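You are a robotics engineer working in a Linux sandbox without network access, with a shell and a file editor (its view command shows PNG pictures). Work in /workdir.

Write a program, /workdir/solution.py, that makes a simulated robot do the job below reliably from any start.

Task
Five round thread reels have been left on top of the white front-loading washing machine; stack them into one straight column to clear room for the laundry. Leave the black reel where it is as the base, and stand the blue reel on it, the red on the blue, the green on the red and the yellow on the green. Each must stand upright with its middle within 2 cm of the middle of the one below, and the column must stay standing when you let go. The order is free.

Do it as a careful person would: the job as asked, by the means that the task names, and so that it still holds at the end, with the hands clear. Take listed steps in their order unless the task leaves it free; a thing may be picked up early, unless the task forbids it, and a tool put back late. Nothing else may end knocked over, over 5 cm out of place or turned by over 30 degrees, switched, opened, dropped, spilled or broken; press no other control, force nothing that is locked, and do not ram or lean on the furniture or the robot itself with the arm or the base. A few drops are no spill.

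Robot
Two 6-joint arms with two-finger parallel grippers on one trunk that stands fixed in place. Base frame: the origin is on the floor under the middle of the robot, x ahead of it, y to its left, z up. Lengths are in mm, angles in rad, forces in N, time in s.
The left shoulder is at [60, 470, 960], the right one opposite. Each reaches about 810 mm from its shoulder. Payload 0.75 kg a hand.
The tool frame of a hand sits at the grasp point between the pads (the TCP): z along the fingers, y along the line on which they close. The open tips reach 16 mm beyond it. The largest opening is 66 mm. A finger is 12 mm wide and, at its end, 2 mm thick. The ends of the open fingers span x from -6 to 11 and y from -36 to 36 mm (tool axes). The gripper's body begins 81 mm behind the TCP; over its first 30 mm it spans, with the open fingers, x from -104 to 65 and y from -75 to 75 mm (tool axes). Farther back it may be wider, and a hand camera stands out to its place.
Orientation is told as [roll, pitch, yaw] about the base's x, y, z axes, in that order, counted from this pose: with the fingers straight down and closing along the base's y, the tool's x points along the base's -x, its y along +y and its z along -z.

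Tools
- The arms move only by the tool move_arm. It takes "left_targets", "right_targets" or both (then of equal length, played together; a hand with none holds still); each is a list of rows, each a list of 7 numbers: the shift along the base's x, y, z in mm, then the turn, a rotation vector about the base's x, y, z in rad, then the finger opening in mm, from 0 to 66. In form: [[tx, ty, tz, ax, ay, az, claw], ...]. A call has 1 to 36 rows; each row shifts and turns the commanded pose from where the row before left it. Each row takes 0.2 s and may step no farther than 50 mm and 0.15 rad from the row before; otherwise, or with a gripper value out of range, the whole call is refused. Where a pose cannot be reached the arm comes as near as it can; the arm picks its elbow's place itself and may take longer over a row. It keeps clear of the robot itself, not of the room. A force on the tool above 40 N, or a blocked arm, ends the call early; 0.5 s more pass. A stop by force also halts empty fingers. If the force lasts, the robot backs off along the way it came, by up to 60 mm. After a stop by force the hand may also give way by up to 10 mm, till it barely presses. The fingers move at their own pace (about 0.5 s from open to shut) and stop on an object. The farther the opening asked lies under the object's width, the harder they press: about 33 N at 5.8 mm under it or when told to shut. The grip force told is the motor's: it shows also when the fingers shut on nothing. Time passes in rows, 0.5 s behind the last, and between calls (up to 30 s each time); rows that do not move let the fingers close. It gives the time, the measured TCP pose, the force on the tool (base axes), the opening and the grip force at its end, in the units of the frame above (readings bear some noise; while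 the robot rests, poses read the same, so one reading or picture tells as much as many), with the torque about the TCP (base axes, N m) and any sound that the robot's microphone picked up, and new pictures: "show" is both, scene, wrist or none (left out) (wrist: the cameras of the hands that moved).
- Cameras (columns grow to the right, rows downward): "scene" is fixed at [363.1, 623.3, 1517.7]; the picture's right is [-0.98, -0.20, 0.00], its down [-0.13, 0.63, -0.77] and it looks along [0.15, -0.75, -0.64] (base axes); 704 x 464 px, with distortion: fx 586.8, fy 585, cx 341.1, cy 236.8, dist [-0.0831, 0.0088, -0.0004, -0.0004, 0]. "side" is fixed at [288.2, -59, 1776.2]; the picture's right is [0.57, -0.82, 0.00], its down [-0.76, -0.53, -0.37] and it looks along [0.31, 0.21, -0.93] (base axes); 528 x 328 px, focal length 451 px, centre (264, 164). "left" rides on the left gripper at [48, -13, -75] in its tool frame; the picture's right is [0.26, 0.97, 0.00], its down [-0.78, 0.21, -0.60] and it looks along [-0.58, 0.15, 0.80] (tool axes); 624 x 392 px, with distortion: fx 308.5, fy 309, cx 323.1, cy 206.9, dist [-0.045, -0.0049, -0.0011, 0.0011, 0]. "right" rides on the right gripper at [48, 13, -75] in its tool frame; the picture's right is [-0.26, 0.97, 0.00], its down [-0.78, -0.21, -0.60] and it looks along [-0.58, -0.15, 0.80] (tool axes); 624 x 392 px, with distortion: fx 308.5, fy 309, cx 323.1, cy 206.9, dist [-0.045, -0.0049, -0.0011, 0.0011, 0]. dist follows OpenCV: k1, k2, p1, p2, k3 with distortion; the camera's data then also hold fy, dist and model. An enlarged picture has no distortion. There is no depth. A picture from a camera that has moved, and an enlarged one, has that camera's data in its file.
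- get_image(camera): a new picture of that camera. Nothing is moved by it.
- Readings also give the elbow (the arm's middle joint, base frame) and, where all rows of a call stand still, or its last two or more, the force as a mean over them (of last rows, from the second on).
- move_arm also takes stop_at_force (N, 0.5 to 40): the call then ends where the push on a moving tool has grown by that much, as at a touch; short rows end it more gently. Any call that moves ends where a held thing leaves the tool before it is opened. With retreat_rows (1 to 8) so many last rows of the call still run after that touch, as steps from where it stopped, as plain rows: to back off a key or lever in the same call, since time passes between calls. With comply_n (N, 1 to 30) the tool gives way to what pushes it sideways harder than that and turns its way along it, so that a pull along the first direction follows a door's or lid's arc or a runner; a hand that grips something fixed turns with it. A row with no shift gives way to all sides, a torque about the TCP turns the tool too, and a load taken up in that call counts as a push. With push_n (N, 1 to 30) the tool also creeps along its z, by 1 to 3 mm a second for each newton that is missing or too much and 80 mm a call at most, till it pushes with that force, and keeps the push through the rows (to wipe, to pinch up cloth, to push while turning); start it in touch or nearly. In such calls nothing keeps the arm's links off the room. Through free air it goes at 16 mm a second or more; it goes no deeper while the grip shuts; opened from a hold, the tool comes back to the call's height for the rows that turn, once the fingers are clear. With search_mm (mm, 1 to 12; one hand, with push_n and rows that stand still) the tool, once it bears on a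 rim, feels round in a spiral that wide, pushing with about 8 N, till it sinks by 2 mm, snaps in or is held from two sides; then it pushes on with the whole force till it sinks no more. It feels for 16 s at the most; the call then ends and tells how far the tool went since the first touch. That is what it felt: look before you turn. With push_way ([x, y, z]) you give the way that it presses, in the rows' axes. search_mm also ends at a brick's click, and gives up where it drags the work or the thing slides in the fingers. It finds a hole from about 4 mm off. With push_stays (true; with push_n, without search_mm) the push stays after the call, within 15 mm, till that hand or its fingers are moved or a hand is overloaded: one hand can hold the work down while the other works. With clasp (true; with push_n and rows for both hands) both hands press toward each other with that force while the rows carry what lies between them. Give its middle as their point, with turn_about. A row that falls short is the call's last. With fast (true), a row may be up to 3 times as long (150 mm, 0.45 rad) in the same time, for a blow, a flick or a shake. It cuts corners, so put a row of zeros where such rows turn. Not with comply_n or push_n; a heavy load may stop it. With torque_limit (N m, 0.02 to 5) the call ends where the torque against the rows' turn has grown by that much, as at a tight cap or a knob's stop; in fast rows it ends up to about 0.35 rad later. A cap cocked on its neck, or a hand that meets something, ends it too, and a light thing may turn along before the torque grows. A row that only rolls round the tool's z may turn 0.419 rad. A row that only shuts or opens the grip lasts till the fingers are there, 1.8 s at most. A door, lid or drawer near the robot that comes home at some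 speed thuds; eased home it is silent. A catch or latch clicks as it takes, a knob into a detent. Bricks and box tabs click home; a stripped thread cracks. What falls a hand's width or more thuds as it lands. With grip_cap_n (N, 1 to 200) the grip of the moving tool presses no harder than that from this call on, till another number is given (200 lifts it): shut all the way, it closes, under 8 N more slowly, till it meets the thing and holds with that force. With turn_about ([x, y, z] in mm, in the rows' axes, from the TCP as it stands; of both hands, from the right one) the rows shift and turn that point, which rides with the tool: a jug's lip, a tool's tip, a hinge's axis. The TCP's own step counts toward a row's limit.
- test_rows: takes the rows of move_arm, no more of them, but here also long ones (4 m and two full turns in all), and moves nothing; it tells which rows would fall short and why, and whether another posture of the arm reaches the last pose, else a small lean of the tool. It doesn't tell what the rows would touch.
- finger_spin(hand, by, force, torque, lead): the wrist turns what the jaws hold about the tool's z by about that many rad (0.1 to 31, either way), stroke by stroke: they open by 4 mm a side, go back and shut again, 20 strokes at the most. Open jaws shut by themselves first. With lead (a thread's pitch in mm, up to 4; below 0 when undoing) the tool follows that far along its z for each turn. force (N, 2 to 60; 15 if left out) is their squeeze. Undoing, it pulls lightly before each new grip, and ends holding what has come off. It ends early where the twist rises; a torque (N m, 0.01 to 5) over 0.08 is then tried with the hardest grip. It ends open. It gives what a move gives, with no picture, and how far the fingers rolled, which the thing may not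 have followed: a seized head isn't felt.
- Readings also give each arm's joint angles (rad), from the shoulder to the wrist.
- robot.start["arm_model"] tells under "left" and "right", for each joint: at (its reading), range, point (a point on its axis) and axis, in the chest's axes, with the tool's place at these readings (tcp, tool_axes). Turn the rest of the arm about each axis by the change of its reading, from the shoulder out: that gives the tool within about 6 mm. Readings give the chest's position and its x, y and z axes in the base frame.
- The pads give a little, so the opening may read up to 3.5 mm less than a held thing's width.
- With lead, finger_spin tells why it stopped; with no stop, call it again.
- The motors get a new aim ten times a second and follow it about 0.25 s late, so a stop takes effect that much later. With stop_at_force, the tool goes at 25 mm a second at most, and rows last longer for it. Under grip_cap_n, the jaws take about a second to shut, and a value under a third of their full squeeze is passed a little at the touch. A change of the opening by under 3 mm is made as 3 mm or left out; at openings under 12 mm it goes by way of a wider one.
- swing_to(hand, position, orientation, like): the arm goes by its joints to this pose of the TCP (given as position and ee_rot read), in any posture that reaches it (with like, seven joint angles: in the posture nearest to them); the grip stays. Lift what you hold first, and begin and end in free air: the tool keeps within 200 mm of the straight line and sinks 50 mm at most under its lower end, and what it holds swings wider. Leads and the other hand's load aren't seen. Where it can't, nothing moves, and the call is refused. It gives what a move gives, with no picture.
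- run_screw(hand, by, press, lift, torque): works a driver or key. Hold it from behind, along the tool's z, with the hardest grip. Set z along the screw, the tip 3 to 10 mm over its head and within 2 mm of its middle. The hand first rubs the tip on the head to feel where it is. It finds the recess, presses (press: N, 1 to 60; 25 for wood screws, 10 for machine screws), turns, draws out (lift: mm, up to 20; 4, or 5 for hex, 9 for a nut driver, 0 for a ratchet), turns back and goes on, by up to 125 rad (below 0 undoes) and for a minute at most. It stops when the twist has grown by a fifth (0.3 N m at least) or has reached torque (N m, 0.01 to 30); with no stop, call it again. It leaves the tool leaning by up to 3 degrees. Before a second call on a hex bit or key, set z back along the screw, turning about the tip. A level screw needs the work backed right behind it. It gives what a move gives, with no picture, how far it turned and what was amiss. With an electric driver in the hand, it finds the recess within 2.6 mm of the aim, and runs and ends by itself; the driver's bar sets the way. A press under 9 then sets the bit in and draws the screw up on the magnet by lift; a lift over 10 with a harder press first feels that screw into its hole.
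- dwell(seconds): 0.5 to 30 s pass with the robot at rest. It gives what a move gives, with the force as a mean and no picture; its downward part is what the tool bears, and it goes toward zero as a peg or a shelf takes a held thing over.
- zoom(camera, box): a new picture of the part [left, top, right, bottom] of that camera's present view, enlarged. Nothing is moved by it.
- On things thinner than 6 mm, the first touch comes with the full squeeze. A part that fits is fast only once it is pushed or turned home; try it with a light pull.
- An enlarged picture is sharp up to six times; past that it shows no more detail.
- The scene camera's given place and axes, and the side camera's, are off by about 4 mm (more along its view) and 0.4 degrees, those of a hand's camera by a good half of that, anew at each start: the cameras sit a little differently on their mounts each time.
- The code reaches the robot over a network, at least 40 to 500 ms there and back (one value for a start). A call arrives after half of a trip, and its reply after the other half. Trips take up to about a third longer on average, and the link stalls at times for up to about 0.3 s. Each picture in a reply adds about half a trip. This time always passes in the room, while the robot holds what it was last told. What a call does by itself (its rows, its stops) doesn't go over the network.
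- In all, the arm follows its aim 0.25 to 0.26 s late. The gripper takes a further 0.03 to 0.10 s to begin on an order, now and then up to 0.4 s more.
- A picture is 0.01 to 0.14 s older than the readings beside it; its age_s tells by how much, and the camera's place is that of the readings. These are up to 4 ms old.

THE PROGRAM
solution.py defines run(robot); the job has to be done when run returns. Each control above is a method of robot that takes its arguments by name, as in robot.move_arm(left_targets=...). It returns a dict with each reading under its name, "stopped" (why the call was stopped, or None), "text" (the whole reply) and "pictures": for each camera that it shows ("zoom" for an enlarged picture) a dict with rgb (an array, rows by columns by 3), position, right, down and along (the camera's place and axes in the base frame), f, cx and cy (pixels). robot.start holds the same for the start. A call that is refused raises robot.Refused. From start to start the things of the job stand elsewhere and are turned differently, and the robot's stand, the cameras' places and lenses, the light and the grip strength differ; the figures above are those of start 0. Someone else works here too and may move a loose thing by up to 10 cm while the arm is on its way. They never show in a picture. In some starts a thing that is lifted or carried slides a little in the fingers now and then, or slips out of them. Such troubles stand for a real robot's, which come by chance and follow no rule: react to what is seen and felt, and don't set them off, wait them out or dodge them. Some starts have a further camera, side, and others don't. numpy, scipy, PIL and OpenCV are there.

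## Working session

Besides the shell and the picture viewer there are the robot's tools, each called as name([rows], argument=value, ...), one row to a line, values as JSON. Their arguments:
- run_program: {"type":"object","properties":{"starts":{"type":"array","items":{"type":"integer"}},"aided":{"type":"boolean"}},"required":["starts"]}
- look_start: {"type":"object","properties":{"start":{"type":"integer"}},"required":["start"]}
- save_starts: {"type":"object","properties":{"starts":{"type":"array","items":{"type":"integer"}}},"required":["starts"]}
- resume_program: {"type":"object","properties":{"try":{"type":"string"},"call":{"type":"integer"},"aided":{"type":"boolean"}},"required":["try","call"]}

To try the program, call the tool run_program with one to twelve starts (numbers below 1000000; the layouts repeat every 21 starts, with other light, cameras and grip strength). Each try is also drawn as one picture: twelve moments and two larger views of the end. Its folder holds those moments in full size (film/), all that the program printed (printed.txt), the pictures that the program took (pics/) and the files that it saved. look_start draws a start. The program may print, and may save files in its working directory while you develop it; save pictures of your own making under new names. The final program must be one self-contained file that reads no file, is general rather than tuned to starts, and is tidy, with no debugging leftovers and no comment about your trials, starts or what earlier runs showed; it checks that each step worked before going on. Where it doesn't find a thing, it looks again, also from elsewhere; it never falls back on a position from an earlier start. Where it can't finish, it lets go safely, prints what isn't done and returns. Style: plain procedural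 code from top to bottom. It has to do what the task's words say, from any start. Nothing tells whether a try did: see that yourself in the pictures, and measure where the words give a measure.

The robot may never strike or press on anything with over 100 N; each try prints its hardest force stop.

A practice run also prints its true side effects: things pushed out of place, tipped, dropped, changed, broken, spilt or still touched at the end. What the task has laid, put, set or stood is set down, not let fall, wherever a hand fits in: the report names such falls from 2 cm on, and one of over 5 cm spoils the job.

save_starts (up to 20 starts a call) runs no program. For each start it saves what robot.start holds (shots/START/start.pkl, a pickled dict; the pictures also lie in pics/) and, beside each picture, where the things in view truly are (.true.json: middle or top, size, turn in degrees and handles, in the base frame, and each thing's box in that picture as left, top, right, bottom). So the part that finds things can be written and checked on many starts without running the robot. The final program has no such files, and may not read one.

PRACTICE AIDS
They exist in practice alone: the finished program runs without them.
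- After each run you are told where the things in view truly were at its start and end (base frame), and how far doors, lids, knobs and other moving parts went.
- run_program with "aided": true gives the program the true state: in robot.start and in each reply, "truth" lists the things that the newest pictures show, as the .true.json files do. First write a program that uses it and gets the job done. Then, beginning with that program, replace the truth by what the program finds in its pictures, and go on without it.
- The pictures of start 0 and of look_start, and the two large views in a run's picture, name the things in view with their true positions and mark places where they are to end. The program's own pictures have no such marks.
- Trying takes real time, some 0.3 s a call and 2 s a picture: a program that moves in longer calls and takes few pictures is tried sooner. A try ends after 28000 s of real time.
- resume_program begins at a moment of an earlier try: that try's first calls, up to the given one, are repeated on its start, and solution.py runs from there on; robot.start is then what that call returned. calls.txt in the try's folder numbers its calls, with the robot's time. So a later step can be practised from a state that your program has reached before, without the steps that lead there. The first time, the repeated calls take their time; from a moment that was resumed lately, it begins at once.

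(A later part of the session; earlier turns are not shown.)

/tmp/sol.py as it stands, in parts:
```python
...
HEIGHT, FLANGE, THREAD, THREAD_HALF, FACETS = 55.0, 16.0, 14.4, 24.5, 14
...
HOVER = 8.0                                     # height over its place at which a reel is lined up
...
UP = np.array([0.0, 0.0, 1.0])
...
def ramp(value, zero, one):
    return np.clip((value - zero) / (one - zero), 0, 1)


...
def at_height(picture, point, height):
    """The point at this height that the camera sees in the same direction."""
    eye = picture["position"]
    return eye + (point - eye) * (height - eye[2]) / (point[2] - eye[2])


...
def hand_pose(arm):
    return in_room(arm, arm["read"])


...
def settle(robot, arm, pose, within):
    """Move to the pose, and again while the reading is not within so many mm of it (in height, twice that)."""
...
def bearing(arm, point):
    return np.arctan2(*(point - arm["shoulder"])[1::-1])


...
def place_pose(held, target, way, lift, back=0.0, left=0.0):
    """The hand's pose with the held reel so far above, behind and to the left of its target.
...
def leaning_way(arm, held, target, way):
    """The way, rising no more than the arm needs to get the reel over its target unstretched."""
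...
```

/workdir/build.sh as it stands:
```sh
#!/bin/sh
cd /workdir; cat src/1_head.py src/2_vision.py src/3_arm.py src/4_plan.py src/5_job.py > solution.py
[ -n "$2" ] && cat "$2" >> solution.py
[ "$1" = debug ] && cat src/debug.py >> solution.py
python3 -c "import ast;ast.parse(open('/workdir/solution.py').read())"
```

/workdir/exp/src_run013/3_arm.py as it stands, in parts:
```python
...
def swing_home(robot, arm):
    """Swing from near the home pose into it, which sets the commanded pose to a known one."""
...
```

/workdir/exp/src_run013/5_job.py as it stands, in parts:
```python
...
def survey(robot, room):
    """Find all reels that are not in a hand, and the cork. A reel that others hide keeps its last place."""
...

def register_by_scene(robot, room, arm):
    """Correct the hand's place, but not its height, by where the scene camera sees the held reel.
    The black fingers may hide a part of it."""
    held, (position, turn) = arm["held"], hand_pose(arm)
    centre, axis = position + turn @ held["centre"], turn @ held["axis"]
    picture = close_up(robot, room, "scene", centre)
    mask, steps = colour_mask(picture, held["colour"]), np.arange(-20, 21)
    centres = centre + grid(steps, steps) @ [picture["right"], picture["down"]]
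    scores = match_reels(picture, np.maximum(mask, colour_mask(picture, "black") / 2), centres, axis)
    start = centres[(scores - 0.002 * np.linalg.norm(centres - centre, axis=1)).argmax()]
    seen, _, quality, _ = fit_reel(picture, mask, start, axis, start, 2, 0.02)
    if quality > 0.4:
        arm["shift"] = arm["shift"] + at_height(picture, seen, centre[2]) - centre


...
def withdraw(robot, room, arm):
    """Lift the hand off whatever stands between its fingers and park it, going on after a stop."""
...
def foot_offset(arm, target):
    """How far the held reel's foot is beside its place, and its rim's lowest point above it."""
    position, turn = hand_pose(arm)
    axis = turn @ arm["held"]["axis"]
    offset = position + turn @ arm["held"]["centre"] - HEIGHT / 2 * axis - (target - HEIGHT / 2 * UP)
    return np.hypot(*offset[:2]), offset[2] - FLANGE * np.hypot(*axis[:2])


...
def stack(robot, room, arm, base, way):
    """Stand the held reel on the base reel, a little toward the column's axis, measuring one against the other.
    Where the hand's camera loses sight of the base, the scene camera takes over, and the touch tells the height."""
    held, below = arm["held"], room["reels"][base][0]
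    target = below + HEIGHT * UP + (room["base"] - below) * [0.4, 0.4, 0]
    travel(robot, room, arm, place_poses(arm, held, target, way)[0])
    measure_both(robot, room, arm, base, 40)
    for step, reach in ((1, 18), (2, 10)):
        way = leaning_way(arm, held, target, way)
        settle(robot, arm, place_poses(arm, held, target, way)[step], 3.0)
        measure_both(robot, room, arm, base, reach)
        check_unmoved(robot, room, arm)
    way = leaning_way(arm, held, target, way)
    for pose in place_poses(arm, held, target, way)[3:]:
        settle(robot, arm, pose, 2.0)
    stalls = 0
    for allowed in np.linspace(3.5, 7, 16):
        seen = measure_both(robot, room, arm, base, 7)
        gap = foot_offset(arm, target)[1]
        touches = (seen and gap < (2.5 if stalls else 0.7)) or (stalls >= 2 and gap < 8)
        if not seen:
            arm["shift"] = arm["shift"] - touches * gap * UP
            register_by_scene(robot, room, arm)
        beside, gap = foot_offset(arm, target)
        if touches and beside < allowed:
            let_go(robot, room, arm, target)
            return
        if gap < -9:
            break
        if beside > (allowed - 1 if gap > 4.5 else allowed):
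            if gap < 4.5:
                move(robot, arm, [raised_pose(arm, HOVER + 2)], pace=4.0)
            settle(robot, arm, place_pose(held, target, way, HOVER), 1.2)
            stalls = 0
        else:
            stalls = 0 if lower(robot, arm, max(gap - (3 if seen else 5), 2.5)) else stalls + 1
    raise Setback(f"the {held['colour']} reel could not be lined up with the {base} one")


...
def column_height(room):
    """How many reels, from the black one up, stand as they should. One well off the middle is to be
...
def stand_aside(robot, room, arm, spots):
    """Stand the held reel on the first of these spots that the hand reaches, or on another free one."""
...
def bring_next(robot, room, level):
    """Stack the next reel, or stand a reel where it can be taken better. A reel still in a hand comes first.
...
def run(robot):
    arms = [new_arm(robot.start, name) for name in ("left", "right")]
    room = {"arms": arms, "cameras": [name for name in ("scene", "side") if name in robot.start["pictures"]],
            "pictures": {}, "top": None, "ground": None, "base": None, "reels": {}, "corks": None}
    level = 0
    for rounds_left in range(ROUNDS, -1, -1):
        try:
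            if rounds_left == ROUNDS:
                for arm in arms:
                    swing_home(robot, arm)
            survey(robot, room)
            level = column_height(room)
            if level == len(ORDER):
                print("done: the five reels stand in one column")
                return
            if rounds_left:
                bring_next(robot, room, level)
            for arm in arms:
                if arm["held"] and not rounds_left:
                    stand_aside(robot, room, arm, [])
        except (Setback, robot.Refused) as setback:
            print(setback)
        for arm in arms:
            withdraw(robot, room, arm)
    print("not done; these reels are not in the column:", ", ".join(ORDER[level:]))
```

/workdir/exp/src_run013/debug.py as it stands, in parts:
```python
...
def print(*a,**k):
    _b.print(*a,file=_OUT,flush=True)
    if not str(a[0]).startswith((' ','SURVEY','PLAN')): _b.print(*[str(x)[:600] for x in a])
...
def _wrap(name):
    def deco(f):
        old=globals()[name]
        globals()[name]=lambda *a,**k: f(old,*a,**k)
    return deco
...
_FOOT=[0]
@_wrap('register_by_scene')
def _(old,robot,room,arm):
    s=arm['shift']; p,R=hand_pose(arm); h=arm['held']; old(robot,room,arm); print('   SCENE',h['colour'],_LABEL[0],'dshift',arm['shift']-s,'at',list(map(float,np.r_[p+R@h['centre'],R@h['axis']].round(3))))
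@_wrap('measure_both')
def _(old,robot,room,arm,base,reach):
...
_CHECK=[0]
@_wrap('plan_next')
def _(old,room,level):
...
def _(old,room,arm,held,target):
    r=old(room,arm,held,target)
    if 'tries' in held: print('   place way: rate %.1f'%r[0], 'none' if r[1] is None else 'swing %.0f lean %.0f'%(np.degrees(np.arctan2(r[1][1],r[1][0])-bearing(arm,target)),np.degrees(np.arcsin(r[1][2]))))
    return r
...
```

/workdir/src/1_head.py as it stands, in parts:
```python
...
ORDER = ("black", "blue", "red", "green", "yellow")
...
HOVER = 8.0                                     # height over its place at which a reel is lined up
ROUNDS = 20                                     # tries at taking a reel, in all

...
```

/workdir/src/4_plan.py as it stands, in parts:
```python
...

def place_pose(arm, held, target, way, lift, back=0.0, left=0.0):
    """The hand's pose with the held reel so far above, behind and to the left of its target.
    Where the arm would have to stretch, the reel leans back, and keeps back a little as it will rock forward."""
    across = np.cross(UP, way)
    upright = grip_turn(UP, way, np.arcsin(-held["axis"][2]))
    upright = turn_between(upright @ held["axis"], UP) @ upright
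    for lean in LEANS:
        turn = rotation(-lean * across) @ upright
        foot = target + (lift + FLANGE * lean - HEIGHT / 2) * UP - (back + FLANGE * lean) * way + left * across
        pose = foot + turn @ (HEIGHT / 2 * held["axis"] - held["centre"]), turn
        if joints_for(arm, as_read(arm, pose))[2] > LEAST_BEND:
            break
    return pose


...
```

```bash
cd /workdir && python3 - <<'E'
def sub(f,a,b):
    s=open(f).read(); assert s.count(a)==1,(f,a,s.count(a)); open(f,'w').write(s.replace(a,b))
J='src/5_job.py'
sub(J,'''        way = leaning_way(arm, held, target, way)
        settle(robot, arm, place_poses''','''        settle(robot, arm, place_poses''')
sub(J,'''    way = leaning_way(arm, held, target, way)
    for pose in''','''    for pose in''')
s=open(J).read().replace('place_pose(held,','place_pose(arm, held,'); open(J,'w').write(s)
sub(J,'''    offset = position + turn @ arm["held"]["centre"] - HEIGHT / 2 * axis - (target - HEIGHT / 2 * UP)
    return np.hypot(*offset[:2]), offset[2] - FLANGE * np.hypot(*axis[:2])
''','''    offset = position + turn @ arm["held"]["centre"] - HEIGHT / 2 * axis - (target - HEIGHT / 2 * UP)
    return np.hypot(*(offset - FLANGE * axis)[:2]), offset[2] - FLANGE * np.hypot(*axis[:2])
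''')
sub(J,'''def register_by_scene(robot, room, arm):
    """Correct the hand's place, but not its height, by where the scene camera sees the held reel.
    The black fingers may hide a part of it."""
''','''def register_by_scene(robot, room, arm, alone):
    """Correct the hand's place, but not its height, by where the scene camera sees the held reel.
    The black fingers may hide a part of it; then this view counts less, unless it is the only one."""
''')
sub(J,'''    if quality > 0.4:
        arm["shift"] = arm["shift"] + at_height(picture, seen, centre[2]) - centre
''','''    miss = at_height(picture, seen, centre[2]) - centre
    weight = quality > 0.4 if alone else ramp(quality, 0.3, 0.7) * ramp(np.linalg.norm(miss), 14, 7)
    arm["shift"] = arm["shift"] + weight * miss
''')
sub(J,'''        if not seen:
            arm["shift"] = arm["shift"] - touches * gap * UP
            register_by_scene(robot, room, arm)
''','''        if touches and not seen:
            arm["shift"] = arm["shift"] - gap * UP
        register_by_scene(robot, room, arm, not seen)
''')
sub(J,'''    Where the hand's camera loses sight of the base, the scene camera takes over, and the touch tells the height."""''',
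'''    The scene camera helps with the last millimetres. Where the hand's camera loses the base, touch tells the height."""''')
D='src/debug.py'
s=open(D).read()
i=s.index("@_wrap('register_by_scene')"); j=s.index("@_wrap('plan_next')")
s=s[:i]+'''@_wrap('register_by_scene')
def _(old,robot,room,arm,alone):
    s=arm['shift']; p,R=hand_pose(arm); h=arm['held']; old(robot,room,arm,alone); print('   SCENE',h['colour'],_LABEL[0],'dshift',arm['shift']-s,'alone',alone)
'''+s[j:]
s=s.replace("'swing %.0f lean %.0f'%(np.degrees(np.arctan2(r[1][1],r[1][0])-bearing(arm,target)),np.degrees(np.arcsin(r[1][2])))","'swing %.0f lean %.0f'%(np.degrees(np.arctan2(r[1][1],r[1][0])-bearing(arm,target)),np.degrees(np.arccos(min(1,(place_pose(arm,held,target,r[1],HOVER)[1]@held['axis'])[2]))))")
open(D,'w').write(s)
E
./build.sh && cp solution.py /tmp/sol.py && (python3 /tmp/p.py plain > /tmp/plain.txt & python3 /tmp/p.py tilt 20 41 62 83 104 1 22 43 7 28 49 6 27 > /tmp/tilt.txt; wait; cat /tmp/plain.txt /tmp/tilt.txt)
```

```text
0  b:l p45 s-30 r22 | r:l p40 s0 r15 | g:l p35 s-30 r19 | y:r p50 s0 r10 ->[525. -15.] y:l p30 s20 r17 | 7s
1  b:l p45 s-30 r22 | r:l p40 s10 r18 | g:l p35 s-30 r20 | y:r p40 s-0 r9 ->[570. -45.] y:l p30 s20 r17 | 5s
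2  b:l p45 s-30 r22 | r:l p45 s-0 r22 | g:l p45 s-10 r22 | y:r p45 s-0 r13 ->[525.  30.] y:l p35 s30 r20 | 5s
3  b:l p45 s-30 r22 | r:r p45 s20 r11 | g:l p45 s-20 r23 | y:r p45 s-30 r13 ->[480. -45.] y:l p40 s20 r20 | 6s
4  b:l p45 s-30 r22 | r:r p40 s-40 r20 | g:l p45 s-20 r23 | y:r p30 s-30 r16 | 2s
5  b:r p45 s20 r22 | r:r p45 s-30 r22 | g:l p25 s-30 r5 | y:r p45 s30 r22 | 6s
6  b:r p35 s-20 r20 | r:r p30 s-20 r18 | g:l p30 s-20 r13 | y:r p30 s-30 r11 | 2s
7  b:l p40 s-30 r18 | r:r p35 s-50 r18 | g:l p30 s-30 r15 | y:r p30 s30 r10 | 2s
8  b:r p45 s0 r21 | r:r p45 s-30 r22 | g:l p30 s-20 r11 | y:r p30 s-30 r19 | 2s
9  b:r p45 s0 r21 | r:r p45 s-30 r22 | g:l p45 s-10 r16 ->[540.   0.] g:r p45 s-20 r23 | y:r p40 s20 r21 | 5s
10  b:l p45 s-30 r22 | r:r p45 s-30 r15 ->[555.   0.] r:l p45 s10 r23 | g:l p40 s-40 r14 | y:r p45 s-0 r14 ->[555.   0.] y:l p40 s20 r21 | 8s
11  b:l p45 s-30 r22 | r:l p45 s-0 r23 | g:l p45 s-20 r22 | y:r p40 s-20 r12 ->[510. 105.] y:l p35 s-30 r20 | 7s
12  b:l p45 s-30 r22 | r:r p55 s10 r14 ->[525. -15.] r:l p45 s10 r23 | g:l p40 s-20 r21 | y:r p50 s-0 r12 ->[525. -15.] y:l p35 s20 r19 | 11s
13  b:r p35 s10 r13 | r:r p55 s20 r21 | g:l p45 s-10 r16 ->[525.   0.] g:r p45 s-20 r23 | y:r p45 s20 r21 | 6s
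14  b:l p45 s-30 r15 ->[540.   0.] b:r p50 s0 r23 | r:r p55 s10 r18 | g:l p45 s-10 r15 ->[540.   0.] g:r p45 s-10 r22 | y:r p30 s40 r8 | 14s
15  b:r p45 s-0 r23 | r:r p45 s-60 r20 | g:l p45 s0 r14 ->[540.   0.] g:r p40 s-20 r21 | y:r p35 s30 r19 | 6s
16  b:r p50 s0 r23 | r:r p45 s-30 r22 | g:r p40 s-10 r17 | y:r p45 s30 r22 | 2s
17  b:l p45 s-30 r22 | r:l p40 s0 r16 | g:l p40 s-20 r21 | y:r p50 s0 r11 ->[540. -45.] y:l p35 s20 r18 | 7s
18  b:r p45 s0 r24 | r:r p45 s-50 r21 | g:l p35 s-30 r19 | y:r p35 s-30 r20 | 2s
19  b:l p45 s-30 r22 | r:r p35 s-30 r19 | g:l p35 s-30 r20 | y:r p30 s-30 r14 | 2s
20  b:l p45 s-30 r11 ->[570.  45.] b:r p35 s-20 r18 | r:r p50 s10 r9 ->[570.   0.] r:r p30 s-30 r16 | g:l p45 s0 r6 ->[570.  45.] g:r p30 s-20 r13 | y:r p25 s20 r5 | 22s
20  b:l p45 s-30 r9 ->[570.   0.] b:r p30 s-20 r16 | r:r p50 s10 r6 ->[570.   0.] r:r p30 s-20 r13 | g:l p45 s0 r0 ->[570.  45.] g:r p30 s-20 r7 | y:r p25 s20 r-1 | 21s
41  b:l p45 s-20 r10 ->[570.  45.] b:r p35 s-20 r17 | r:r p50 s10 r9 ->[570.   0.] r:r p30 s-30 r16 | g:l p40 s-0 r4 ->[570.  45.] g:r p25 s-20 r11 | y:r p25 s20 r3 | 19s
62  b:l p45 s-20 r8 ->[570.  45.] b:r p30 s-20 r15 | r:r p50 s10 r5 ->[570.   0.] r:r p30 s-20 r12 | g:l p40 s-0 r1 ->[570.  45.] g:r p30 s-20 r8 | y:r p25 s20 r-1 | 22s
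83  b:l p45 s-20 r11 ->[570.  45.] b:r p35 s-20 r18 | r:r p50 s10 r9 ->[570.   0.] r:r p30 s-30 r16 | g:l p40 s10 r6 ->[570.  45.] g:r p30 s-20 r13 | y:r p25 s20 r6 | 17s
104  b:l p45 s-30 r12 ->[570.   0.] b:r p40 s-30 r19 | r:r p45 s20 r13 | g:l p45 s0 r9 ->[570.  45.] g:r p30 s-20 r16 | y:r p30 s20 r9 | 13s
1  b:l p45 s20 r23 | r:l p40 s10 r17 | g:l p35 s20 r19 | y:r p40 s-0 r9 ->[570. -45.] y:l p30 s20 r17 | 6s
22  b:l p45 s-30 r22 | r:l p40 s10 r18 | g:l p35 s-30 r20 | y:r p45 s-0 r7 ->[555.   0.] y:l p35 s20 r14 | 7s
43  b:l p40 s-30 r21 | r:l p35 s10 r16 | g:l p30 s20 r18 | y:r p40 s-0 r5 ->[570. -45.] y:l p25 s20 r12 | 6s
7  b:l p35 s-30 r17 | r:r p40 s-50 r19 | g:l p30 s20 r12 | y:r p30 s20 r13 | 3s
28  b:l p40 s-30 r17 | r:r p35 s-50 r18 | g:l p30 s20 r13 | y:r p30 s30 r12 | 2s
49  b:l p35 s20 r17 | r:r p35 s-50 r18 | g:l p30 s20 r11 | y:r p30 s20 r11 | 2s
6  b:r p40 s-20 r20 | r:r p35 s-30 r19 | g:l p30 s-30 r11 | y:r p30 s-30 r12 | 3s
27  b:r p40 s-20 r21 | r:r p35 s-30 r19 | g:l p30 s-30 r14 | y:r p30 s20 r14 | 3s
```

```bash
cd /workdir && python3 - <<'E'
J='src/5_job.py'
s=open(J).read()
i=s.index('    level = 0\n    for rounds_left')
s=s[:i]+'''    level, setbacks = 0, []
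    for number in range(ROUNDS + 1):
        giving_up = number == ROUNDS or (len(setbacks) >= REPEATS and len(set(setbacks[-REPEATS:])) == 1)
        try:
            for arm in arms if number == 0 else ():
                swing_home(robot, arm)
            survey(robot, room)
            level = column_height(room)
            if level == len(ORDER):
                print("done: the five reels stand in one column")
                return
            if not giving_up:
                bring_next(robot, room, level)
                setbacks = []
            for arm in arms:
                if giving_up and arm["held"]:
                    stand_aside(robot, room, arm, [])
        except (Setback, robot.Refused) as setback:
            print(setback)
            setbacks.append(str(setback))
        for arm in arms:
            withdraw(robot, room, arm)
        if giving_up:
            break
    print("not done; these reels are not in the column:", ", ".join(ORDER[level:]))
'''
open(J,'w').write(s)
H='src/1_head.py'; s=open(H).read()
s=s.replace("ROUNDS = 20                                     # tries at taking a reel, in all","ROUNDS, REPEATS = 20, 5                         # tries at taking a reel: in all, and with the same setback")
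open(H,'w').write(s)
E
./build.sh debug
```

```text
(no output)
```

run_program(starts=[20,18,19,41,27,22,28,35,24,26,29,31])

```text
start 20: the program ran to its end; ended at 828 s after 376 calls; force stops 0; side effects: none; picture: runs/014_start20/film.png
truly, at the start (base frame, mm): thread reel middle [562.0, 168.0, 877.0], turned -173.0 degrees; thread reel middle [642.0, -32.0, 877.0], turned 107.0 degrees; thread reel middle [574.0, -97.0, 877.0], turned 49.0 degrees; thread reel middle [709.0, 159.0, 877.0], turned -85.0 degrees; thread reel middle [690.0, -83.0, 877.0], turned 2.0 degrees; cork middle [530.0, -148.0, 865.0], turned -90.0 degrees; washing machine program dial middle [422.0, 25.0, 776.0], turned to 0.0 degrees (shut 0.0, open 315.0); washing machine power button middle [430.0, -130.0, 760.0], slid to -0.0 (shut 0.0, open 2.0); washing machine soap drawer middle [513.0, 206.0, 770.0], slid to 0.0 (shut 0.0, open 200.0); washing machine start button middle [430.0, -235.0, 760.0], slid to -0.0 (shut 0.0, open 2.0)
truly, at the end (base frame, mm): thread reel middle [641.0, -30.0, 932.0], turned -160.0 degrees; thread reel middle [644.0, -31.0, 877.0], turned 107.0 degrees; thread reel middle [642.0, -28.0, 987.0], turned 60.0 degrees; thread reel middle [641.0, -26.0, 1042.0], turned -101.0 degrees; thread reel middle [638.0, -24.0, 1097.0], turned -10.0 degrees; cork middle [530.0, -148.0, 865.0], turned -90.0 degrees; washing machine program dial middle [422.0, 25.0, 776.0], turned to 0.0 degrees (shut 0.0, open 315.0); washing machine power button middle [430.0, -130.0, 760.0], slid to -0.0 (shut 0.0, open 2.0); washing machine soap drawer middle [513.0, 206.0, 770.0], slid to 0.0 (shut 0.0, open 200.0); washing machine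 start button middle [430.0, -235.0, 760.0], slid to -0.0 (shut 0.0, open 2.0)
truly, parts that move: washing machine program dial turns from 0 (shut) to 315 (open) degrees: 0 at the start, 0 to 0 on the way, 0 at the end; washing machine power button slides from 0 (shut) to 2 (open) mm: -0 at the start, -0 to -0 on the way, -0 at the end; washing machine soap drawer slides from 0 (shut) to 200 (open) mm: 0 at the start, 0 to 0 on the way, 0 at the end; washing machine start button slides from 0 (shut) to 2 (open) mm: -0 at the start, -0 to -0 on the way, -0 at the end; washing machine door turns from 0 (shut) to 130 (open) degrees: 0 at the start, 0 to 0 on the way, 0 at the end
done: the five reels stand in one column

start 18: the program ran to its end; ended at 400 s after 228 calls; force stops 0; side effects: none; picture: runs/014_start18/film.png
truly, at the start (base frame, mm): thread reel middle [494.0, 73.0, 877.0], turned 107.0 degrees; thread reel middle [548.0, -26.0, 877.0], turned -79.0 degrees; thread reel middle [478.0, -168.0, 877.0], turned 114.0 degrees; thread reel middle [616.0, 100.0, 877.0], turned -146.0 degrees; thread reel middle [610.0, -160.0, 877.0], turned -17.0 degrees; cork middle [448.0, -250.0, 865.0], turned -90.0 degrees; washing machine power button middle [380.0, -180.0, 760.0], slid to -0.0 (shut 0.0, open 2.0); washing machine program dial middle [372.0, -25.0, 776.0], turned to 0.0 degrees (shut 0.0, open 315.0); washing machine start button middle [380.0, -285.0, 760.0], slid to -0.0 (shut 0.0, open 2.0); spin dryer lid middle [675.0, 570.0, 808.0], turned to -0.0 degrees (shut 0.0, open 92.0)
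truly, at the end (base frame, mm): thread reel middle [546.0, -27.0, 932.0], turned 89.0 degrees; thread reel middle [548.0, -26.0, 877.0], turned -79.0 degrees; thread reel middle [550.0, -26.0, 987.0], turned 176.0 degrees; thread reel middle [549.0, -25.0, 1042.0], turned -128.0 degrees; thread reel middle [549.0, -27.0, 1097.0], turned 28.0 degrees; cork middle [448.0, -250.0, 865.0], turned -90.0 degrees; washing machine power button middle [380.0, -180.0, 760.0], slid to -0.0 (shut 0.0, open 2.0); washing machine program dial middle [372.0, -25.0, 776.0], turned to 0.0 degrees (shut 0.0, open 315.0); washing machine start button middle [380.0, -285.0, 760.0], slid to -0.0 (shut 0.0, open 2.0); spin dryer lid middle [675.0, 570.0, 808.0], turned to -0.0 degrees (shut 0.0, open 92.0)
truly, parts that move: washing machine power button slides from 0 (shut) to 2 (open) mm: -0 at the start, -0 to -0 on the way, -0 at the end; washing machine program dial turns from 0 (shut) to 315 (open) degrees: 0 at the start, 0 to 0 on the way, 0 at the end; washing machine start button slides from 0 (shut) to 2 (open) mm: -0 at the start, -0 to -0 on the way, -0 at the end; spin dryer lid turns from 0 (shut) to 92 (open) degrees: -0 at the start, -0 to -0 on the way, -0 at the end; washing machine soap drawer slides from 0 (shut) to 200 (open) mm: 0 at the start, 0 to 0 on the way, 0 at the end; extractor fan power switch turns from 0 (shut) to 60 (open) degrees: -0 at the start, -0 to -0 on the way, -0 at the end
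done: the five reels stand in one column

start 19: the program ran to its end; ended at 527 s after 253 calls; force stops 1, the hardest at 40 N; side effects: none; picture: runs/014_start19/film.png
truly, at the start (base frame, mm): thread reel middle [516.0, 137.0, 877.0], turned -105.0 degrees; thread reel middle [572.0, 13.0, 877.0], turned 96.0 degrees; thread reel middle [498.0, -141.0, 877.0], turned 19.0 degrees; thread reel middle [620.0, 110.0, 877.0], turned 117.0 degrees; thread reel middle [623.0, -161.0, 877.0], turned 123.0 degrees; cork middle [465.0, -250.0, 865.0], turned -90.0 degrees; washing machine program dial middle [422.0, -25.0, 776.0], turned to 0.0 degrees (shut 0.0, open 315.0); washing machine power button middle [430.0, -180.0, 760.0], slid to -0.0 (shut 0.0, open 2.0); washing machine start button middle [430.0, -285.0, 760.0], slid to -0.0 (shut 0.0, open 2.0)
truly, at the end (base frame, mm): thread reel middle [572.0, 12.0, 932.0], turned -79.0 degrees; thread reel middle [572.0, 13.0, 877.0], turned 96.0 degrees; thread reel middle [571.0, 13.0, 987.0], turned 55.0 degrees; thread reel middle [572.0, 13.0, 1042.0], turned 141.0 degrees; thread reel middle [573.0, 13.0, 1097.0], turned 167.0 degrees; cork middle [465.0, -250.0, 865.0], turned -90.0 degrees; washing machine program dial middle [422.0, -25.0, 776.0], turned to 0.0 degrees (shut 0.0, open 315.0); washing machine power button middle [430.0, -180.0, 760.0], slid to -0.0 (shut 0.0, open 2.0); washing machine start button middle [430.0, -285.0, 760.0], slid to -0.0 (shut 0.0, open 2.0)
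truly, parts that move: washing machine program dial turns from 0 (shut) to 315 (open) degrees: 0 at the start, 0 to 0 on the way, 0 at the end; washing machine power button slides from 0 (shut) to 2 (open) mm: -0 at the start, -0 to -0 on the way, -0 at the end; washing machine start button slides from 0 (shut) to 2 (open) mm: -0 at the start, -0 to -0 on the way, -0 at the end; washing machine soap drawer slides from 0 (shut) to 200 (open) mm: 0 at the start, 0 to 0 on the way, 0 at the end; spin dryer lid turns from 0 (shut) to 92 (open) degrees: -0 at the start, -0 to -0 on the way, -0 at the end; spin dryer power switch turns from 0 (shut) to 60 (open) degrees: -0 at the start, -0 to -0 on the way, -0 at the end; extractor fan power switch turns from 0 (shut) to 60 (open) degrees: -0 at the start, -0 to -0 on the way, -0 at the end
!!! call 204 t 413.1 stopped in row 5 (right hand): the force on the tool passed its limit at 40 N (the readings are from after the stop); the commanded pose is now the measured one []
the right arm was stopped: stopped in row 5 (right hand): the force on the tool passed its limit at 40 N (the readings are from after the stop); the commanded pose is now the measured one
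done: the five reels stand in one column

start 41: the program ran to its end; ended at 701 s after 375 calls; force stops 0; side effects: none; picture: runs/014_start41/film.png
truly, at the start (base frame, mm): thread reel middle [562.0, 168.0, 877.0], turned -173.0 degrees; thread reel middle [642.0, -32.0, 877.0], turned 107.0 degrees; thread reel middle [574.0, -97.0, 877.0], turned 49.0 degrees; thread reel middle [709.0, 159.0, 877.0], turned -85.0 degrees; thread reel middle [690.0, -83.0, 877.0], turned 2.0 degrees; cork middle [530.0, -148.0, 865.0], turned -90.0 degrees; washing machine program dial middle [422.0, 25.0, 776.0], turned to 0.0 degrees (shut 0.0, open 315.0); washing machine power button middle [430.0, -130.0, 760.0], slid to -0.0 (shut 0.0, open 2.0); washing machine start button middle [430.0, -235.0, 760.0], slid to -0.0 (shut 0.0, open 2.0); washing machine soap drawer middle [513.0, 206.0, 770.0], slid to 0.0 (shut 0.0, open 200.0)
truly, at the end (base frame, mm): thread reel middle [644.0, -30.0, 932.0], turned -171.0 degrees; thread reel middle [642.0, -32.0, 877.0], turned 107.0 degrees; thread reel middle [645.0, -30.0, 987.0], turned 50.0 degrees; thread reel middle [644.0, -29.0, 1042.0], turned -98.0 degrees; thread reel middle [643.0, -28.0, 1097.0], turned -11.0 degrees; cork middle [530.0, -148.0, 865.0], turned -90.0 degrees; washing machine program dial middle [422.0, 25.0, 776.0], turned to 0.0 degrees (shut 0.0, open 315.0); washing machine power button middle [430.0, -130.0, 760.0], slid to -0.0 (shut 0.0, open 2.0); washing machine start button middle [430.0, -235.0, 760.0], slid to -0.0 (shut 0.0, open 2.0); washing machine soap drawer middle [513.0, 206.0, 770.0], slid to 0.0 (shut 0.0, open 200.0)
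truly, parts that move: washing machine program dial turns from 0 (shut) to 315 (open) degrees: 0 at the start, 0 to 0 on the way, 0 at the end; washing machine power button slides from 0 (shut) to 2 (open) mm: -0 at the start, -0 to -0 on the way, -0 at the end; washing machine start button slides from 0 (shut) to 2 (open) mm: -0 at the start, -0 to -0 on the way, -0 at the end; washing machine soap drawer slides from 0 (shut) to 200 (open) mm: 0 at the start, 0 to 0 on the way, 0 at the end; spin dryer lid turns from 0 (shut) to 92 (open) degrees: -0 at the start, -0 to -0 on the way, -0 at the end; washing machine door turns from 0 (shut) to 130 (open) degrees: 0 at the start, 0 to 0 on the way, 0 at the end; spin dryer power switch turns from 0 (shut) to 60 (open) degrees: -0 at the start, -0 to -0 on the way, -0 at the end
done: the five reels stand in one column

start 27: the program ran to its end; ended at 534 s after 238 calls; force stops 0; side effects: none; picture: runs/014_start27/film.png
truly, at the start (base frame, mm): thread reel middle [534.0, 39.0, 877.0], turned 175.0 degrees; thread reel middle [605.0, -11.0, 877.0], turned 158.0 degrees; thread reel middle [542.0, -107.0, 877.0], turned -19.0 degrees; thread reel middle [634.0, 63.0, 877.0], turned 102.0 degrees; thread reel middle [640.0, -131.0, 877.0], turned -164.0 degrees; washing machine program dial middle [372.0, -75.0, 776.0], turned to 0.0 degrees (shut 0.0, open 315.0); cork middle [480.0, -249.0, 865.0], turned -90.0 degrees; washing machine soap drawer middle [463.0, 105.0, 770.0], slid to 0.0 (shut 0.0, open 200.0); washing machine power button middle [380.0, -230.0, 760.0], slid to -0.0 (shut 0.0, open 2.0); washing machine start button middle [380.0, -335.0, 760.0], slid to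 -0.0 (shut 0.0, open 2.0)
truly, at the end (base frame, mm): thread reel middle [608.0, -11.0, 932.0], turned 171.0 degrees; thread reel middle [605.0, -11.0, 877.0], turned 158.0 degrees; thread reel middle [608.0, -10.0, 987.0], turned 15.0 degrees; thread reel middle [607.0, -7.0, 1042.0], turned 115.0 degrees; thread reel middle [608.0, -7.0, 1097.0], turned -134.0 degrees; washing machine program dial middle [372.0, -75.0, 776.0], turned to 0.0 degrees (shut 0.0, open 315.0); cork middle [480.0, -249.0, 865.0], turned -90.0 degrees; washing machine soap drawer middle [463.0, 105.0, 770.0], slid to 0.0 (shut 0.0, open 200.0); washing machine power button middle [380.0, -230.0, 760.0], slid to -0.0 (shut 0.0, open 2.0); washing machine start button middle [380.0, -335.0, 760.0], slid to -0.0 (shut 0.0, open 2.0)
truly, parts that move: washing machine program dial turns from 0 (shut) to 315 (open) degrees: 0 at the start, 0 to 0 on the way, 0 at the end; washing machine soap drawer slides from 0 (shut) to 200 (open) mm: 0 at the start, 0 to 0 on the way, 0 at the end; washing machine power button slides from 0 (shut) to 2 (open) mm: -0 at the start, -0 to -0 on the way, -0 at the end; washing machine start button slides from 0 (shut) to 2 (open) mm: -0 at the start, -0 to -0 on the way, -0 at the end; spin dryer lid turns from 0 (shut) to 92 (open) degrees: -0 at the start, -0 to -0 on the way, -0 at the end; extractor shutter lever turns from 0 (shut) to 60 (open) degrees: -0 at the start, -0 to -0 on the way, -0 at the end
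done: the five reels stand in one column

start 22: the program ran to its end; ended at 653 s after 283 calls; force stops 0; side effects: none; picture: runs/014_start22/film.png
truly, at the start (base frame, mm): thread reel middle [540.0, 211.0, 877.0], turned -92.0 degrees; thread reel middle [603.0, 50.0, 877.0], turned 122.0 degrees; thread reel middle [559.0, -60.0, 877.0], turned -93.0 degrees; thread reel middle [652.0, 199.0, 877.0], turned 152.0 degrees; thread reel middle [664.0, -45.0, 877.0], turned 5.0 degrees; cork middle [480.0, -130.0, 865.0], turned -90.0 degrees; washing machine program dial middle [372.0, -25.0, 776.0], turned to 0.0 degrees (shut 0.0, open 315.0); washing machine soap drawer middle [463.0, 155.0, 770.0], slid to 0.0 (shut 0.0, open 200.0); washing machine power button middle [380.0, -180.0, 760.0], slid to -0.0 (shut 0.0, open 2.0); washing machine start button middle [380.0, -285.0, 760.0], slid to -0.0 (shut 0.0, open 2.0)
truly, at the end (base frame, mm): thread reel middle [604.0, 48.0, 932.0], turned -75.0 degrees; thread reel middle [603.0, 50.0, 877.0], turned 122.0 degrees; thread reel middle [603.0, 50.0, 987.0], turned -95.0 degrees; thread reel middle [605.0, 54.0, 1042.0], turned 120.0 degrees; thread reel middle [607.0, 56.0, 1097.0], turned -22.0 degrees; cork middle [480.0, -130.0, 865.0], turned -90.0 degrees; washing machine program dial middle [372.0, -25.0, 776.0], turned to 0.0 degrees (shut 0.0, open 315.0); washing machine power button middle [380.0, -180.0, 760.0], slid to -0.0 (shut 0.0, open 2.0); washing machine soap drawer middle [463.0, 155.0, 770.0], slid to 0.0 (shut 0.0, open 200.0); washing machine start button middle [380.0, -285.0, 760.0], slid to -0.0 (shut 0.0, open 2.0)
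truly, parts that move: washing machine program dial turns from 0 (shut) to 315 (open) degrees: 0 at the start, 0 to 0 on the way, 0 at the end; washing machine soap drawer slides from 0 (shut) to 200 (open) mm: 0 at the start, 0 to 0 on the way, 0 at the end; washing machine power button slides from 0 (shut) to 2 (open) mm: -0 at the start, -0 to -0 on the way, -0 at the end; washing machine start button slides from 0 (shut) to 2 (open) mm: -0 at the start, -0 to -0 on the way, -0 at the end; spin dryer lid turns from 0 (shut) to 92 (open) degrees: -0 at the start, -0 to -0 on the way, -0 at the end; spin dryer lock lever turns from 0 (shut) to 60 (open) degrees: -0 at the start, -0 to -0 on the way, -0 at the end; spin dryer power switch turns from 0 (shut) to 60 (open) degrees: -0 at the start, -0 to -0 on the way, -0 at the end
done: the five reels stand in one column

start 28: the program ran to its end; ended at 470 s after 241 calls; force stops 0; side effects: none; picture: runs/014_start28/film.png
truly, at the start (base frame, mm): thread reel middle [519.0, 114.0, 877.0], turned -74.0 degrees; thread reel middle [602.0, -3.0, 877.0], turned -70.0 degrees; thread reel middle [533.0, -128.0, 877.0], turned 74.0 degrees; thread reel middle [655.0, 108.0, 877.0], turned 53.0 degrees; thread reel middle [648.0, -162.0, 877.0], turned 152.0 degrees; cork middle [480.0, -207.0, 865.0], turned -90.0 degrees; washing machine program dial middle [372.0, -125.0, 776.0], turned to 0.0 degrees (shut 0.0, open 315.0); washing machine soap drawer middle [463.0, 56.0, 770.0], slid to 0.0 (shut 0.0, open 200.0); washing machine power button middle [380.0, -280.0, 760.0], slid to -0.0 (shut 0.0, open 2.0); washing machine start button middle [380.0, -385.0, 760.0], slid to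 -0.0 (shut 0.0, open 2.0)
truly, at the end (base frame, mm): thread reel middle [600.0, -2.0, 932.0], turned -53.0 degrees; thread reel middle [602.0, -3.0, 877.0], turned -69.0 degrees; thread reel middle [601.0, -4.0, 987.0], turned 114.0 degrees; thread reel middle [602.0, -4.0, 1042.0], turned 33.0 degrees; thread reel middle [603.0, -6.0, 1097.0], turned 141.0 degrees; washing machine program dial middle [372.0, -125.0, 776.0], turned to 0.0 degrees (shut 0.0, open 315.0); cork middle [480.0, -207.0, 865.0], turned -90.0 degrees; washing machine soap drawer middle [463.0, 56.0, 770.0], slid to 0.0 (shut 0.0, open 200.0); washing machine power button middle [380.0, -280.0, 760.0], slid to -0.0 (shut 0.0, open 2.0); washing machine start button middle [380.0, -385.0, 760.0], slid to -0.0 (shut 0.0, open 2.0)
truly, parts that move: washing machine program dial turns from 0 (shut) to 315 (open) degrees: 0 at the start, 0 to 0 on the way, 0 at the end; washing machine soap drawer slides from 0 (shut) to 200 (open) mm: 0 at the start, 0 to 0 on the way, 0 at the end; washing machine power button slides from 0 (shut) to 2 (open) mm: -0 at the start, -0 to -0 on the way, -0 at the end; washing machine start button slides from 0 (shut) to 2 (open) mm: -0 at the start, -0 to -0 on the way, -0 at the end; spin dryer lid turns from 0 (shut) to 92 (open) degrees: -0 at the start, -0 to -0 on the way, -0 at the end; spin dryer lock lever turns from 0 (shut) to 60 (open) degrees: -0 at the start, -0 to -0 on the way, -0 at the end; spin dryer power switch turns from 0 (shut) to 60 (open) degrees: -0 at the start, -0 to -0 on the way, -0 at the end; extractor shutter lever turns from 0 (shut) to 60 (open) degrees: -0 at the start, -0 to -0 on the way, -0 at the end
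done: the five reels stand in one column

start 35: the program ran to its end; ended at 613 s after 322 calls; force stops 0; side effects: none; picture: runs/014_start35/film.png
truly, at the start (base frame, mm): thread reel middle [535.0, 143.0, 877.0], turned -48.0 degrees; thread reel middle [599.0, -97.0, 877.0], turned -9.0 degrees; thread reel middle [525.0, -164.0, 877.0], turned -137.0 degrees; thread reel middle [659.0, 135.0, 877.0], turned -11.0 degrees; thread reel middle [664.0, -128.0, 877.0], turned 58.0 degrees; cork middle [480.0, -214.0, 865.0], turned -90.0 degrees; washing machine program dial middle [372.0, -25.0, 776.0], turned to 0.0 degrees (shut 0.0, open 315.0); washing machine soap drawer middle [463.0, 155.0, 770.0], slid to 0.0 (shut 0.0, open 200.0); washing machine power button middle [380.0, -180.0, 760.0], slid to -0.0 (shut 0.0, open 2.0)
truly, at the end (base frame, mm): thread reel middle [600.0, -97.0, 932.0], turned -59.0 degrees; thread reel middle [599.0, -97.0, 877.0], turned -9.0 degrees; thread reel middle [600.0, -98.0, 987.0], turned -154.0 degrees; thread reel middle [598.0, -97.0, 1042.0], turned -38.0 degrees; thread reel middle [601.0, -96.0, 1097.0], turned 23.0 degrees; cork middle [480.0, -214.0, 865.0], turned -90.0 degrees; washing machine program dial middle [372.0, -25.0, 776.0], turned to 0.0 degrees (shut 0.0, open 315.0); washing machine soap drawer middle [463.0, 155.0, 770.0], slid to 0.0 (shut 0.0, open 200.0); washing machine power button middle [380.0, -180.0, 760.0], slid to -0.0 (shut 0.0, open 2.0)
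truly, parts that move: washing machine program dial turns from 0 (shut) to 315 (open) degrees: 0 at the start, 0 to 0 on the way, 0 at the end; washing machine soap drawer slides from 0 (shut) to 200 (open) mm: 0 at the start, 0 to 0 on the way, 0 at the end; washing machine power button slides from 0 (shut) to 2 (open) mm: -0 at the start, -0 to -0 on the way, -0 at the end; spin dryer lid turns from 0 (shut) to 92 (open) degrees: -0 at the start, -0 to -0 on the way, -0 at the end; spin dryer power switch turns from 0 (shut) to 60 (open) degrees: -0 at the start, -0 to -0 on the way, -0 at the end
done: the five reels stand in one column

start 24: the program ran to its end; ended at 435 s after 220 calls; force stops 0; side effects: none; picture: runs/014_start24/film.png
truly, at the start (base frame, mm): thread reel middle [471.0, 112.0, 877.0], turned 169.0 degrees; thread reel middle [548.0, 38.0, 877.0], turned -142.0 degrees; thread reel middle [467.0, -200.0, 877.0], turned -2.0 degrees; thread reel middle [599.0, 99.0, 877.0], turned -86.0 degrees; thread reel middle [601.0, -202.0, 877.0], turned 107.0 degrees; cork middle [421.0, -250.0, 865.0], turned -90.0 degrees; washing machine program dial middle [372.0, -25.0, 776.0], turned to 0.0 degrees (shut 0.0, open 315.0); washing machine power button middle [380.0, -180.0, 760.0], slid to -0.0 (shut 0.0, open 2.0); washing machine start button middle [380.0, -285.0, 760.0], slid to -0.0 (shut 0.0, open 2.0); washing machine soap drawer middle [463.0, 155.0, 770.0], slid to 0.0 (shut 0.0, open 200.0)
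truly, at the end (base frame, mm): thread reel middle [546.0, 36.0, 932.0], turned -164.0 degrees; thread reel middle [548.0, 38.0, 877.0], turned -142.0 degrees; thread reel middle [547.0, 36.0, 987.0], turned -10.0 degrees; thread reel middle [548.0, 36.0, 1042.0], turned -75.0 degrees; thread reel middle [548.0, 37.0, 1097.0], turned 117.0 degrees; cork middle [421.0, -250.0, 865.0], turned -90.0 degrees; washing machine program dial middle [372.0, -25.0, 776.0], turned to 0.0 degrees (shut 0.0, open 315.0); washing machine power button middle [380.0, -180.0, 760.0], slid to -0.0 (shut 0.0, open 2.0); washing machine start button middle [380.0, -285.0, 760.0], slid to -0.0 (shut 0.0, open 2.0); washing machine soap drawer middle [463.0, 155.0, 770.0], slid to 0.0 (shut 0.0, open 200.0)
truly, parts that move: washing machine program dial turns from 0 (shut) to 315 (open) degrees: 0 at the start, 0 to 0 on the way, 0 at the end; washing machine power button slides from 0 (shut) to 2 (open) mm: -0 at the start, -0 to -0 on the way, -0 at the end; washing machine start button slides from 0 (shut) to 2 (open) mm: -0 at the start, -0 to -0 on the way, -0 at the end; washing machine soap drawer slides from 0 (shut) to 200 (open) mm: 0 at the start, 0 to 0 on the way, 0 at the end; spin dryer lid turns from 0 (shut) to 92 (open) degrees: -0 at the start, -0 to -0 on the way, -0 at the end
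done: the five reels stand in one column

start 26: the program ran to its end; ended at 954 s after 542 calls; force stops 15, the hardest at 42 N; side effects: reel5 tipped; reel7 tipped; reel13 tipped; reel7 is still touched; picture: runs/014_start26/film.png
truly, at the start (base frame, mm): thread reel middle [467.0, 46.0, 877.0], turned -15.0 degrees; thread reel middle [523.0, -99.0, 877.0], turned -30.0 degrees; thread reel middle [470.0, -159.0, 877.0], turned -35.0 degrees; thread reel middle [592.0, 16.0, 877.0], turned 3.0 degrees; thread reel middle [588.0, -192.0, 877.0], turned 179.0 degrees; cork middle [422.0, -300.0, 865.0], turned -90.0 degrees; washing machine program dial middle [372.0, -75.0, 776.0], turned to 0.0 degrees (shut 0.0, open 315.0); washing machine power button middle [380.0, -230.0, 760.0], slid to -0.0 (shut 0.0, open 2.0); washing machine start button middle [380.0, -335.0, 760.0], slid to -0.0 (shut 0.0, open 2.0); washing machine soap drawer middle [463.0, 106.0, 770.0], slid to 0.0 (shut 0.0, open 200.0); spin dryer lid middle [675.0, 520.0, 808.0], turned to -0.0 degrees (shut 0.0, open 92.0)
truly, at the end (base frame, mm): thread reel middle [521.0, -99.0, 932.0], turned -57.0 degrees; thread reel middle [523.0, -99.0, 877.0], turned -30.0 degrees; thread reel middle [353.0, 689.0, 1072.0], turned 75.0 degrees; thread reel middle [707.0, 137.0, 866.0], turned -132.0 degrees; thread reel middle [672.0, 63.0, 866.0], turned -174.0 degrees; cork middle [422.0, -300.0, 865.0], turned -90.0 degrees; washing machine program dial middle [372.0, -75.0, 776.0], turned to 0.0 degrees (shut 0.0, open 315.0); washing machine power button middle [380.0, -230.0, 760.0], slid to -0.0 (shut 0.0, open 2.0); washing machine start button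 middle [380.0, -335.0, 760.0], slid to -0.0 (shut 0.0, open 2.0); washing machine soap drawer middle [463.0, 106.0, 770.0], slid to 0.0 (shut 0.0, open 200.0); spin dryer lid middle [675.0, 520.0, 808.0], turned to -0.0 degrees (shut 0.0, open 92.0)
truly, parts that move: washing machine program dial turns from 0 (shut) to 315 (open) degrees: 0 at the start, 0 to 0 on the way, 0 at the end; washing machine power button slides from 0 (shut) to 2 (open) mm: -0 at the start, -0 to -0 on the way, -0 at the end; washing machine start button slides from 0 (shut) to 2 (open) mm: -0 at the start, -0 to -0 on the way, -0 at the end; washing machine soap drawer slides from 0 (shut) to 200 (open) mm: 0 at the start, 0 to 0 on the way, 0 at the end; spin dryer lid turns from 0 (shut) to 92 (open) degrees: -0 at the start, -0 to -0 on the way, -0 at the end; washing machine door turns from 0 (shut) to 130 (open) degrees: 0 at the start, 0 to 0 on the way, 0 at the end; spin dryer power switch turns from 0 (shut) to 60 (open) degrees: -0 at the start, -0 to -0 on the way, -0 at the end; spin dryer lock lever turns from 0 (shut) to 60 (open) degrees: -0 at the start, -0 to -0 on the way, -0 at the end
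rm was stopped: stopped in row 9 (left hand): the force on the tool passed its limit at 40 N (the readings are from after the stop); the commanded pose is now the measured one
!!! call 444 t 781.2 stopped in row 8 (left hand): the force on the tool passed its limit at 40 N (the readings are from after the stop); the commanded pose is now the measured one []
the left arm was stopped: stopped in row 8 (left hand): the force on the tool passed its limit at 40 N (the readings are from after the stop); the commanded pose is now the measured one
!!! call 461 t 811.9 stopped in row 8 (left hand): the force on the tool passed its limit at 40 N (the readings are from after the stop); the commanded pose is now the measured one []
the left arm was stopped: stopped in row 8 (left hand): the force on the tool passed its limit at 40 N (the readings are from after the stop); the commanded pose is now the measured one
!!! call 478 t 842.7 stopped in row 9 (left hand): the force on the tool passed its limit at 40 N (the readings are from after the stop); the commanded pose is now the measured one []
the left arm was stopped: stopped in row 9 (left hand): the force on the tool passed its limit at 40 N (the readings are from after the stop); the commanded pose is now the measured one
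!!! call 495 t 874.0 stopped in row 8 (left hand): the force on the tool passed its limit at 40 N (the readings are from after the stop); the commanded pose is now the measured one []
the left arm was stopped: stopped in row 8 (left hand): the force on the tool passed its limit at 40 N (the readings are from after the stop); the commanded pose is now the measured one
!!! call 512 t 905.0 stopped in row 8 (left hand): the force on the tool passed its limit at 40 N (the readings are from after the stop); the commanded pose is now the measured one []
the left arm was stopped: stopped in row 8 (left hand): the force on the tool passed its limit at 40 N (the readings are from after the stop); the commanded pose is now the measured one
!!! call 529 t 935.9 stopped in row 8 (left hand): the force on the tool passed its limit at 40 N (the readings are from after the stop); the commanded pose is now the measured one []
the left arm was stopped: stopped in row 8 (left hand): the force on the tool passed its limit at 40 N (the readings are from after the stop); the commanded pose is now the measured one
there is no place to stand the red reel
not done; these reels are not in the column: red, green, yellow

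start 29: the program ran to its end; ended at 553 s after 270 calls; force stops 0; side effects: none; picture: runs/014_start29/film.png
truly, at the start (base frame, mm): thread reel middle [534.0, 62.0, 877.0], turned 19.0 degrees; thread reel middle [588.0, -42.0, 877.0], turned -33.0 degrees; thread reel middle [514.0, -190.0, 877.0], turned -31.0 degrees; thread reel middle [648.0, 38.0, 877.0], turned -105.0 degrees; thread reel middle [638.0, -202.0, 877.0], turned -80.0 degrees; cork middle [480.0, -293.0, 865.0], turned -90.0 degrees; washing machine power button middle [380.0, -180.0, 760.0], slid to -0.0 (shut 0.0, open 2.0); washing machine start button middle [380.0, -285.0, 760.0], slid to -0.0 (shut 0.0, open 2.0); washing machine program dial middle [372.0, -25.0, 776.0], turned to 0.0 degrees (shut 0.0, open 315.0); spin dryer lid middle [675.0, 570.0, 808.0], turned to -0.0 degrees (shut 0.0, open 92.0)
truly, at the end (base frame, mm): thread reel middle [583.0, -45.0, 932.0], turned 9.0 degrees; thread reel middle [590.0, -41.0, 877.0], turned -33.0 degrees; thread reel middle [584.0, -47.0, 987.0], turned 6.0 degrees; thread reel middle [584.0, -46.0, 1042.0], turned -81.0 degrees; thread reel middle [587.0, -52.0, 1097.0], turned -45.0 degrees; cork middle [480.0, -293.0, 865.0], turned -90.0 degrees; washing machine power button middle [380.0, -180.0, 760.0], slid to -0.0 (shut 0.0, open 2.0); washing machine start button middle [380.0, -285.0, 760.0], slid to -0.0 (shut 0.0, open 2.0); washing machine program dial middle [372.0, -25.0, 776.0], turned to 0.0 degrees (shut 0.0, open 315.0); spin dryer lid middle [675.0, 570.0, 808.0], turned to -0.0 degrees (shut 0.0, open 92.0)
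truly, parts that move: washing machine power button slides from 0 (shut) to 2 (open) mm: -0 at the start, -0 to -0 on the way, -0 at the end; washing machine start button slides from 0 (shut) to 2 (open) mm: -0 at the start, -0 to -0 on the way, -0 at the end; washing machine program dial turns from 0 (shut) to 315 (open) degrees: 0 at the start, 0 to 0 on the way, 0 at the end; spin dryer lid turns from 0 (shut) to 92 (open) degrees: -0 at the start, -0 to -0 on the way, -0 at the end; washing machine soap drawer slides from 0 (shut) to 200 (open) mm: 0 at the start, 0 to 0 on the way, 0 at the end; spin dryer power switch turns from 0 (shut) to 60 (open) degrees: -0 at the start, -0 to -0 on the way, -0 at the end
done: the five reels stand in one column

start 31: the program ran to its end; ended at 516 s after 320 calls; force stops 0; side effects: none; picture: runs/014_start31/film.png
truly, at the start (base frame, mm): thread reel middle [546.0, 191.0, 877.0], turned -48.0 degrees; thread reel middle [594.0, 127.0, 877.0], turned -176.0 degrees; thread reel middle [540.0, -106.0, 877.0], turned 47.0 degrees; thread reel middle [649.0, 171.0, 877.0], turned 119.0 degrees; thread reel middle [644.0, -91.0, 877.0], turned 108.0 degrees; cork middle [480.0, -209.0, 865.0], turned -90.0 degrees; washing machine program dial middle [372.0, -25.0, 776.0], turned to 0.0 degrees (shut 0.0, open 315.0); washing machine soap drawer middle [463.0, 156.0, 770.0], slid to 0.0 (shut 0.0, open 200.0); washing machine power button middle [380.0, -180.0, 760.0], slid to -0.0 (shut 0.0, open 2.0); washing machine start button middle [380.0, -285.0, 760.0], slid to -0.0 (shut 0.0, open 2.0)
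truly, at the end (base frame, mm): thread reel middle [595.0, 127.0, 932.0], turned -12.0 degrees; thread reel middle [594.0, 127.0, 877.0], turned -176.0 degrees; thread reel middle [596.0, 128.0, 987.0], turned 85.0 degrees; thread reel middle [593.0, 128.0, 1042.0], turned 153.0 degrees; thread reel middle [594.0, 128.0, 1097.0], turned 109.0 degrees; cork middle [480.0, -209.0, 865.0], turned -90.0 degrees; washing machine program dial middle [372.0, -25.0, 776.0], turned to 0.0 degrees (shut 0.0, open 315.0); washing machine soap drawer middle [463.0, 156.0, 770.0], slid to 0.0 (shut 0.0, open 200.0); washing machine power button middle [380.0, -180.0, 760.0], slid to -0.0 (shut 0.0, open 2.0); washing machine start button middle [380.0, -285.0, 760.0], slid to -0.0 (shut 0.0, open 2.0)
truly, parts that move: washing machine program dial turns from 0 (shut) to 315 (open) degrees: 0 at the start, 0 to 0 on the way, 0 at the end; washing machine soap drawer slides from 0 (shut) to 200 (open) mm: 0 at the start, 0 to 0 on the way, 0 at the end; washing machine power button slides from 0 (shut) to 2 (open) mm: -0 at the start, -0 to -0 on the way, -0 at the end; washing machine start button slides from 0 (shut) to 2 (open) mm: -0 at the start, -0 to -0 on the way, -0 at the end; spin dryer lid turns from 0 (shut) to 92 (open) degrees: -0 at the start, -0 to -0 on the way, -0 at the end; spin dryer power switch turns from 0 (shut) to 60 (open) degrees: -0 at the start, -0 to -0 on the way, -0 at the end; spin dryer lock lever turns from 0 (shut) to 60 (open) degrees: -0 at the start, -0 to -0 on the way, -0 at the end
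done: the five reels stand in one column
```

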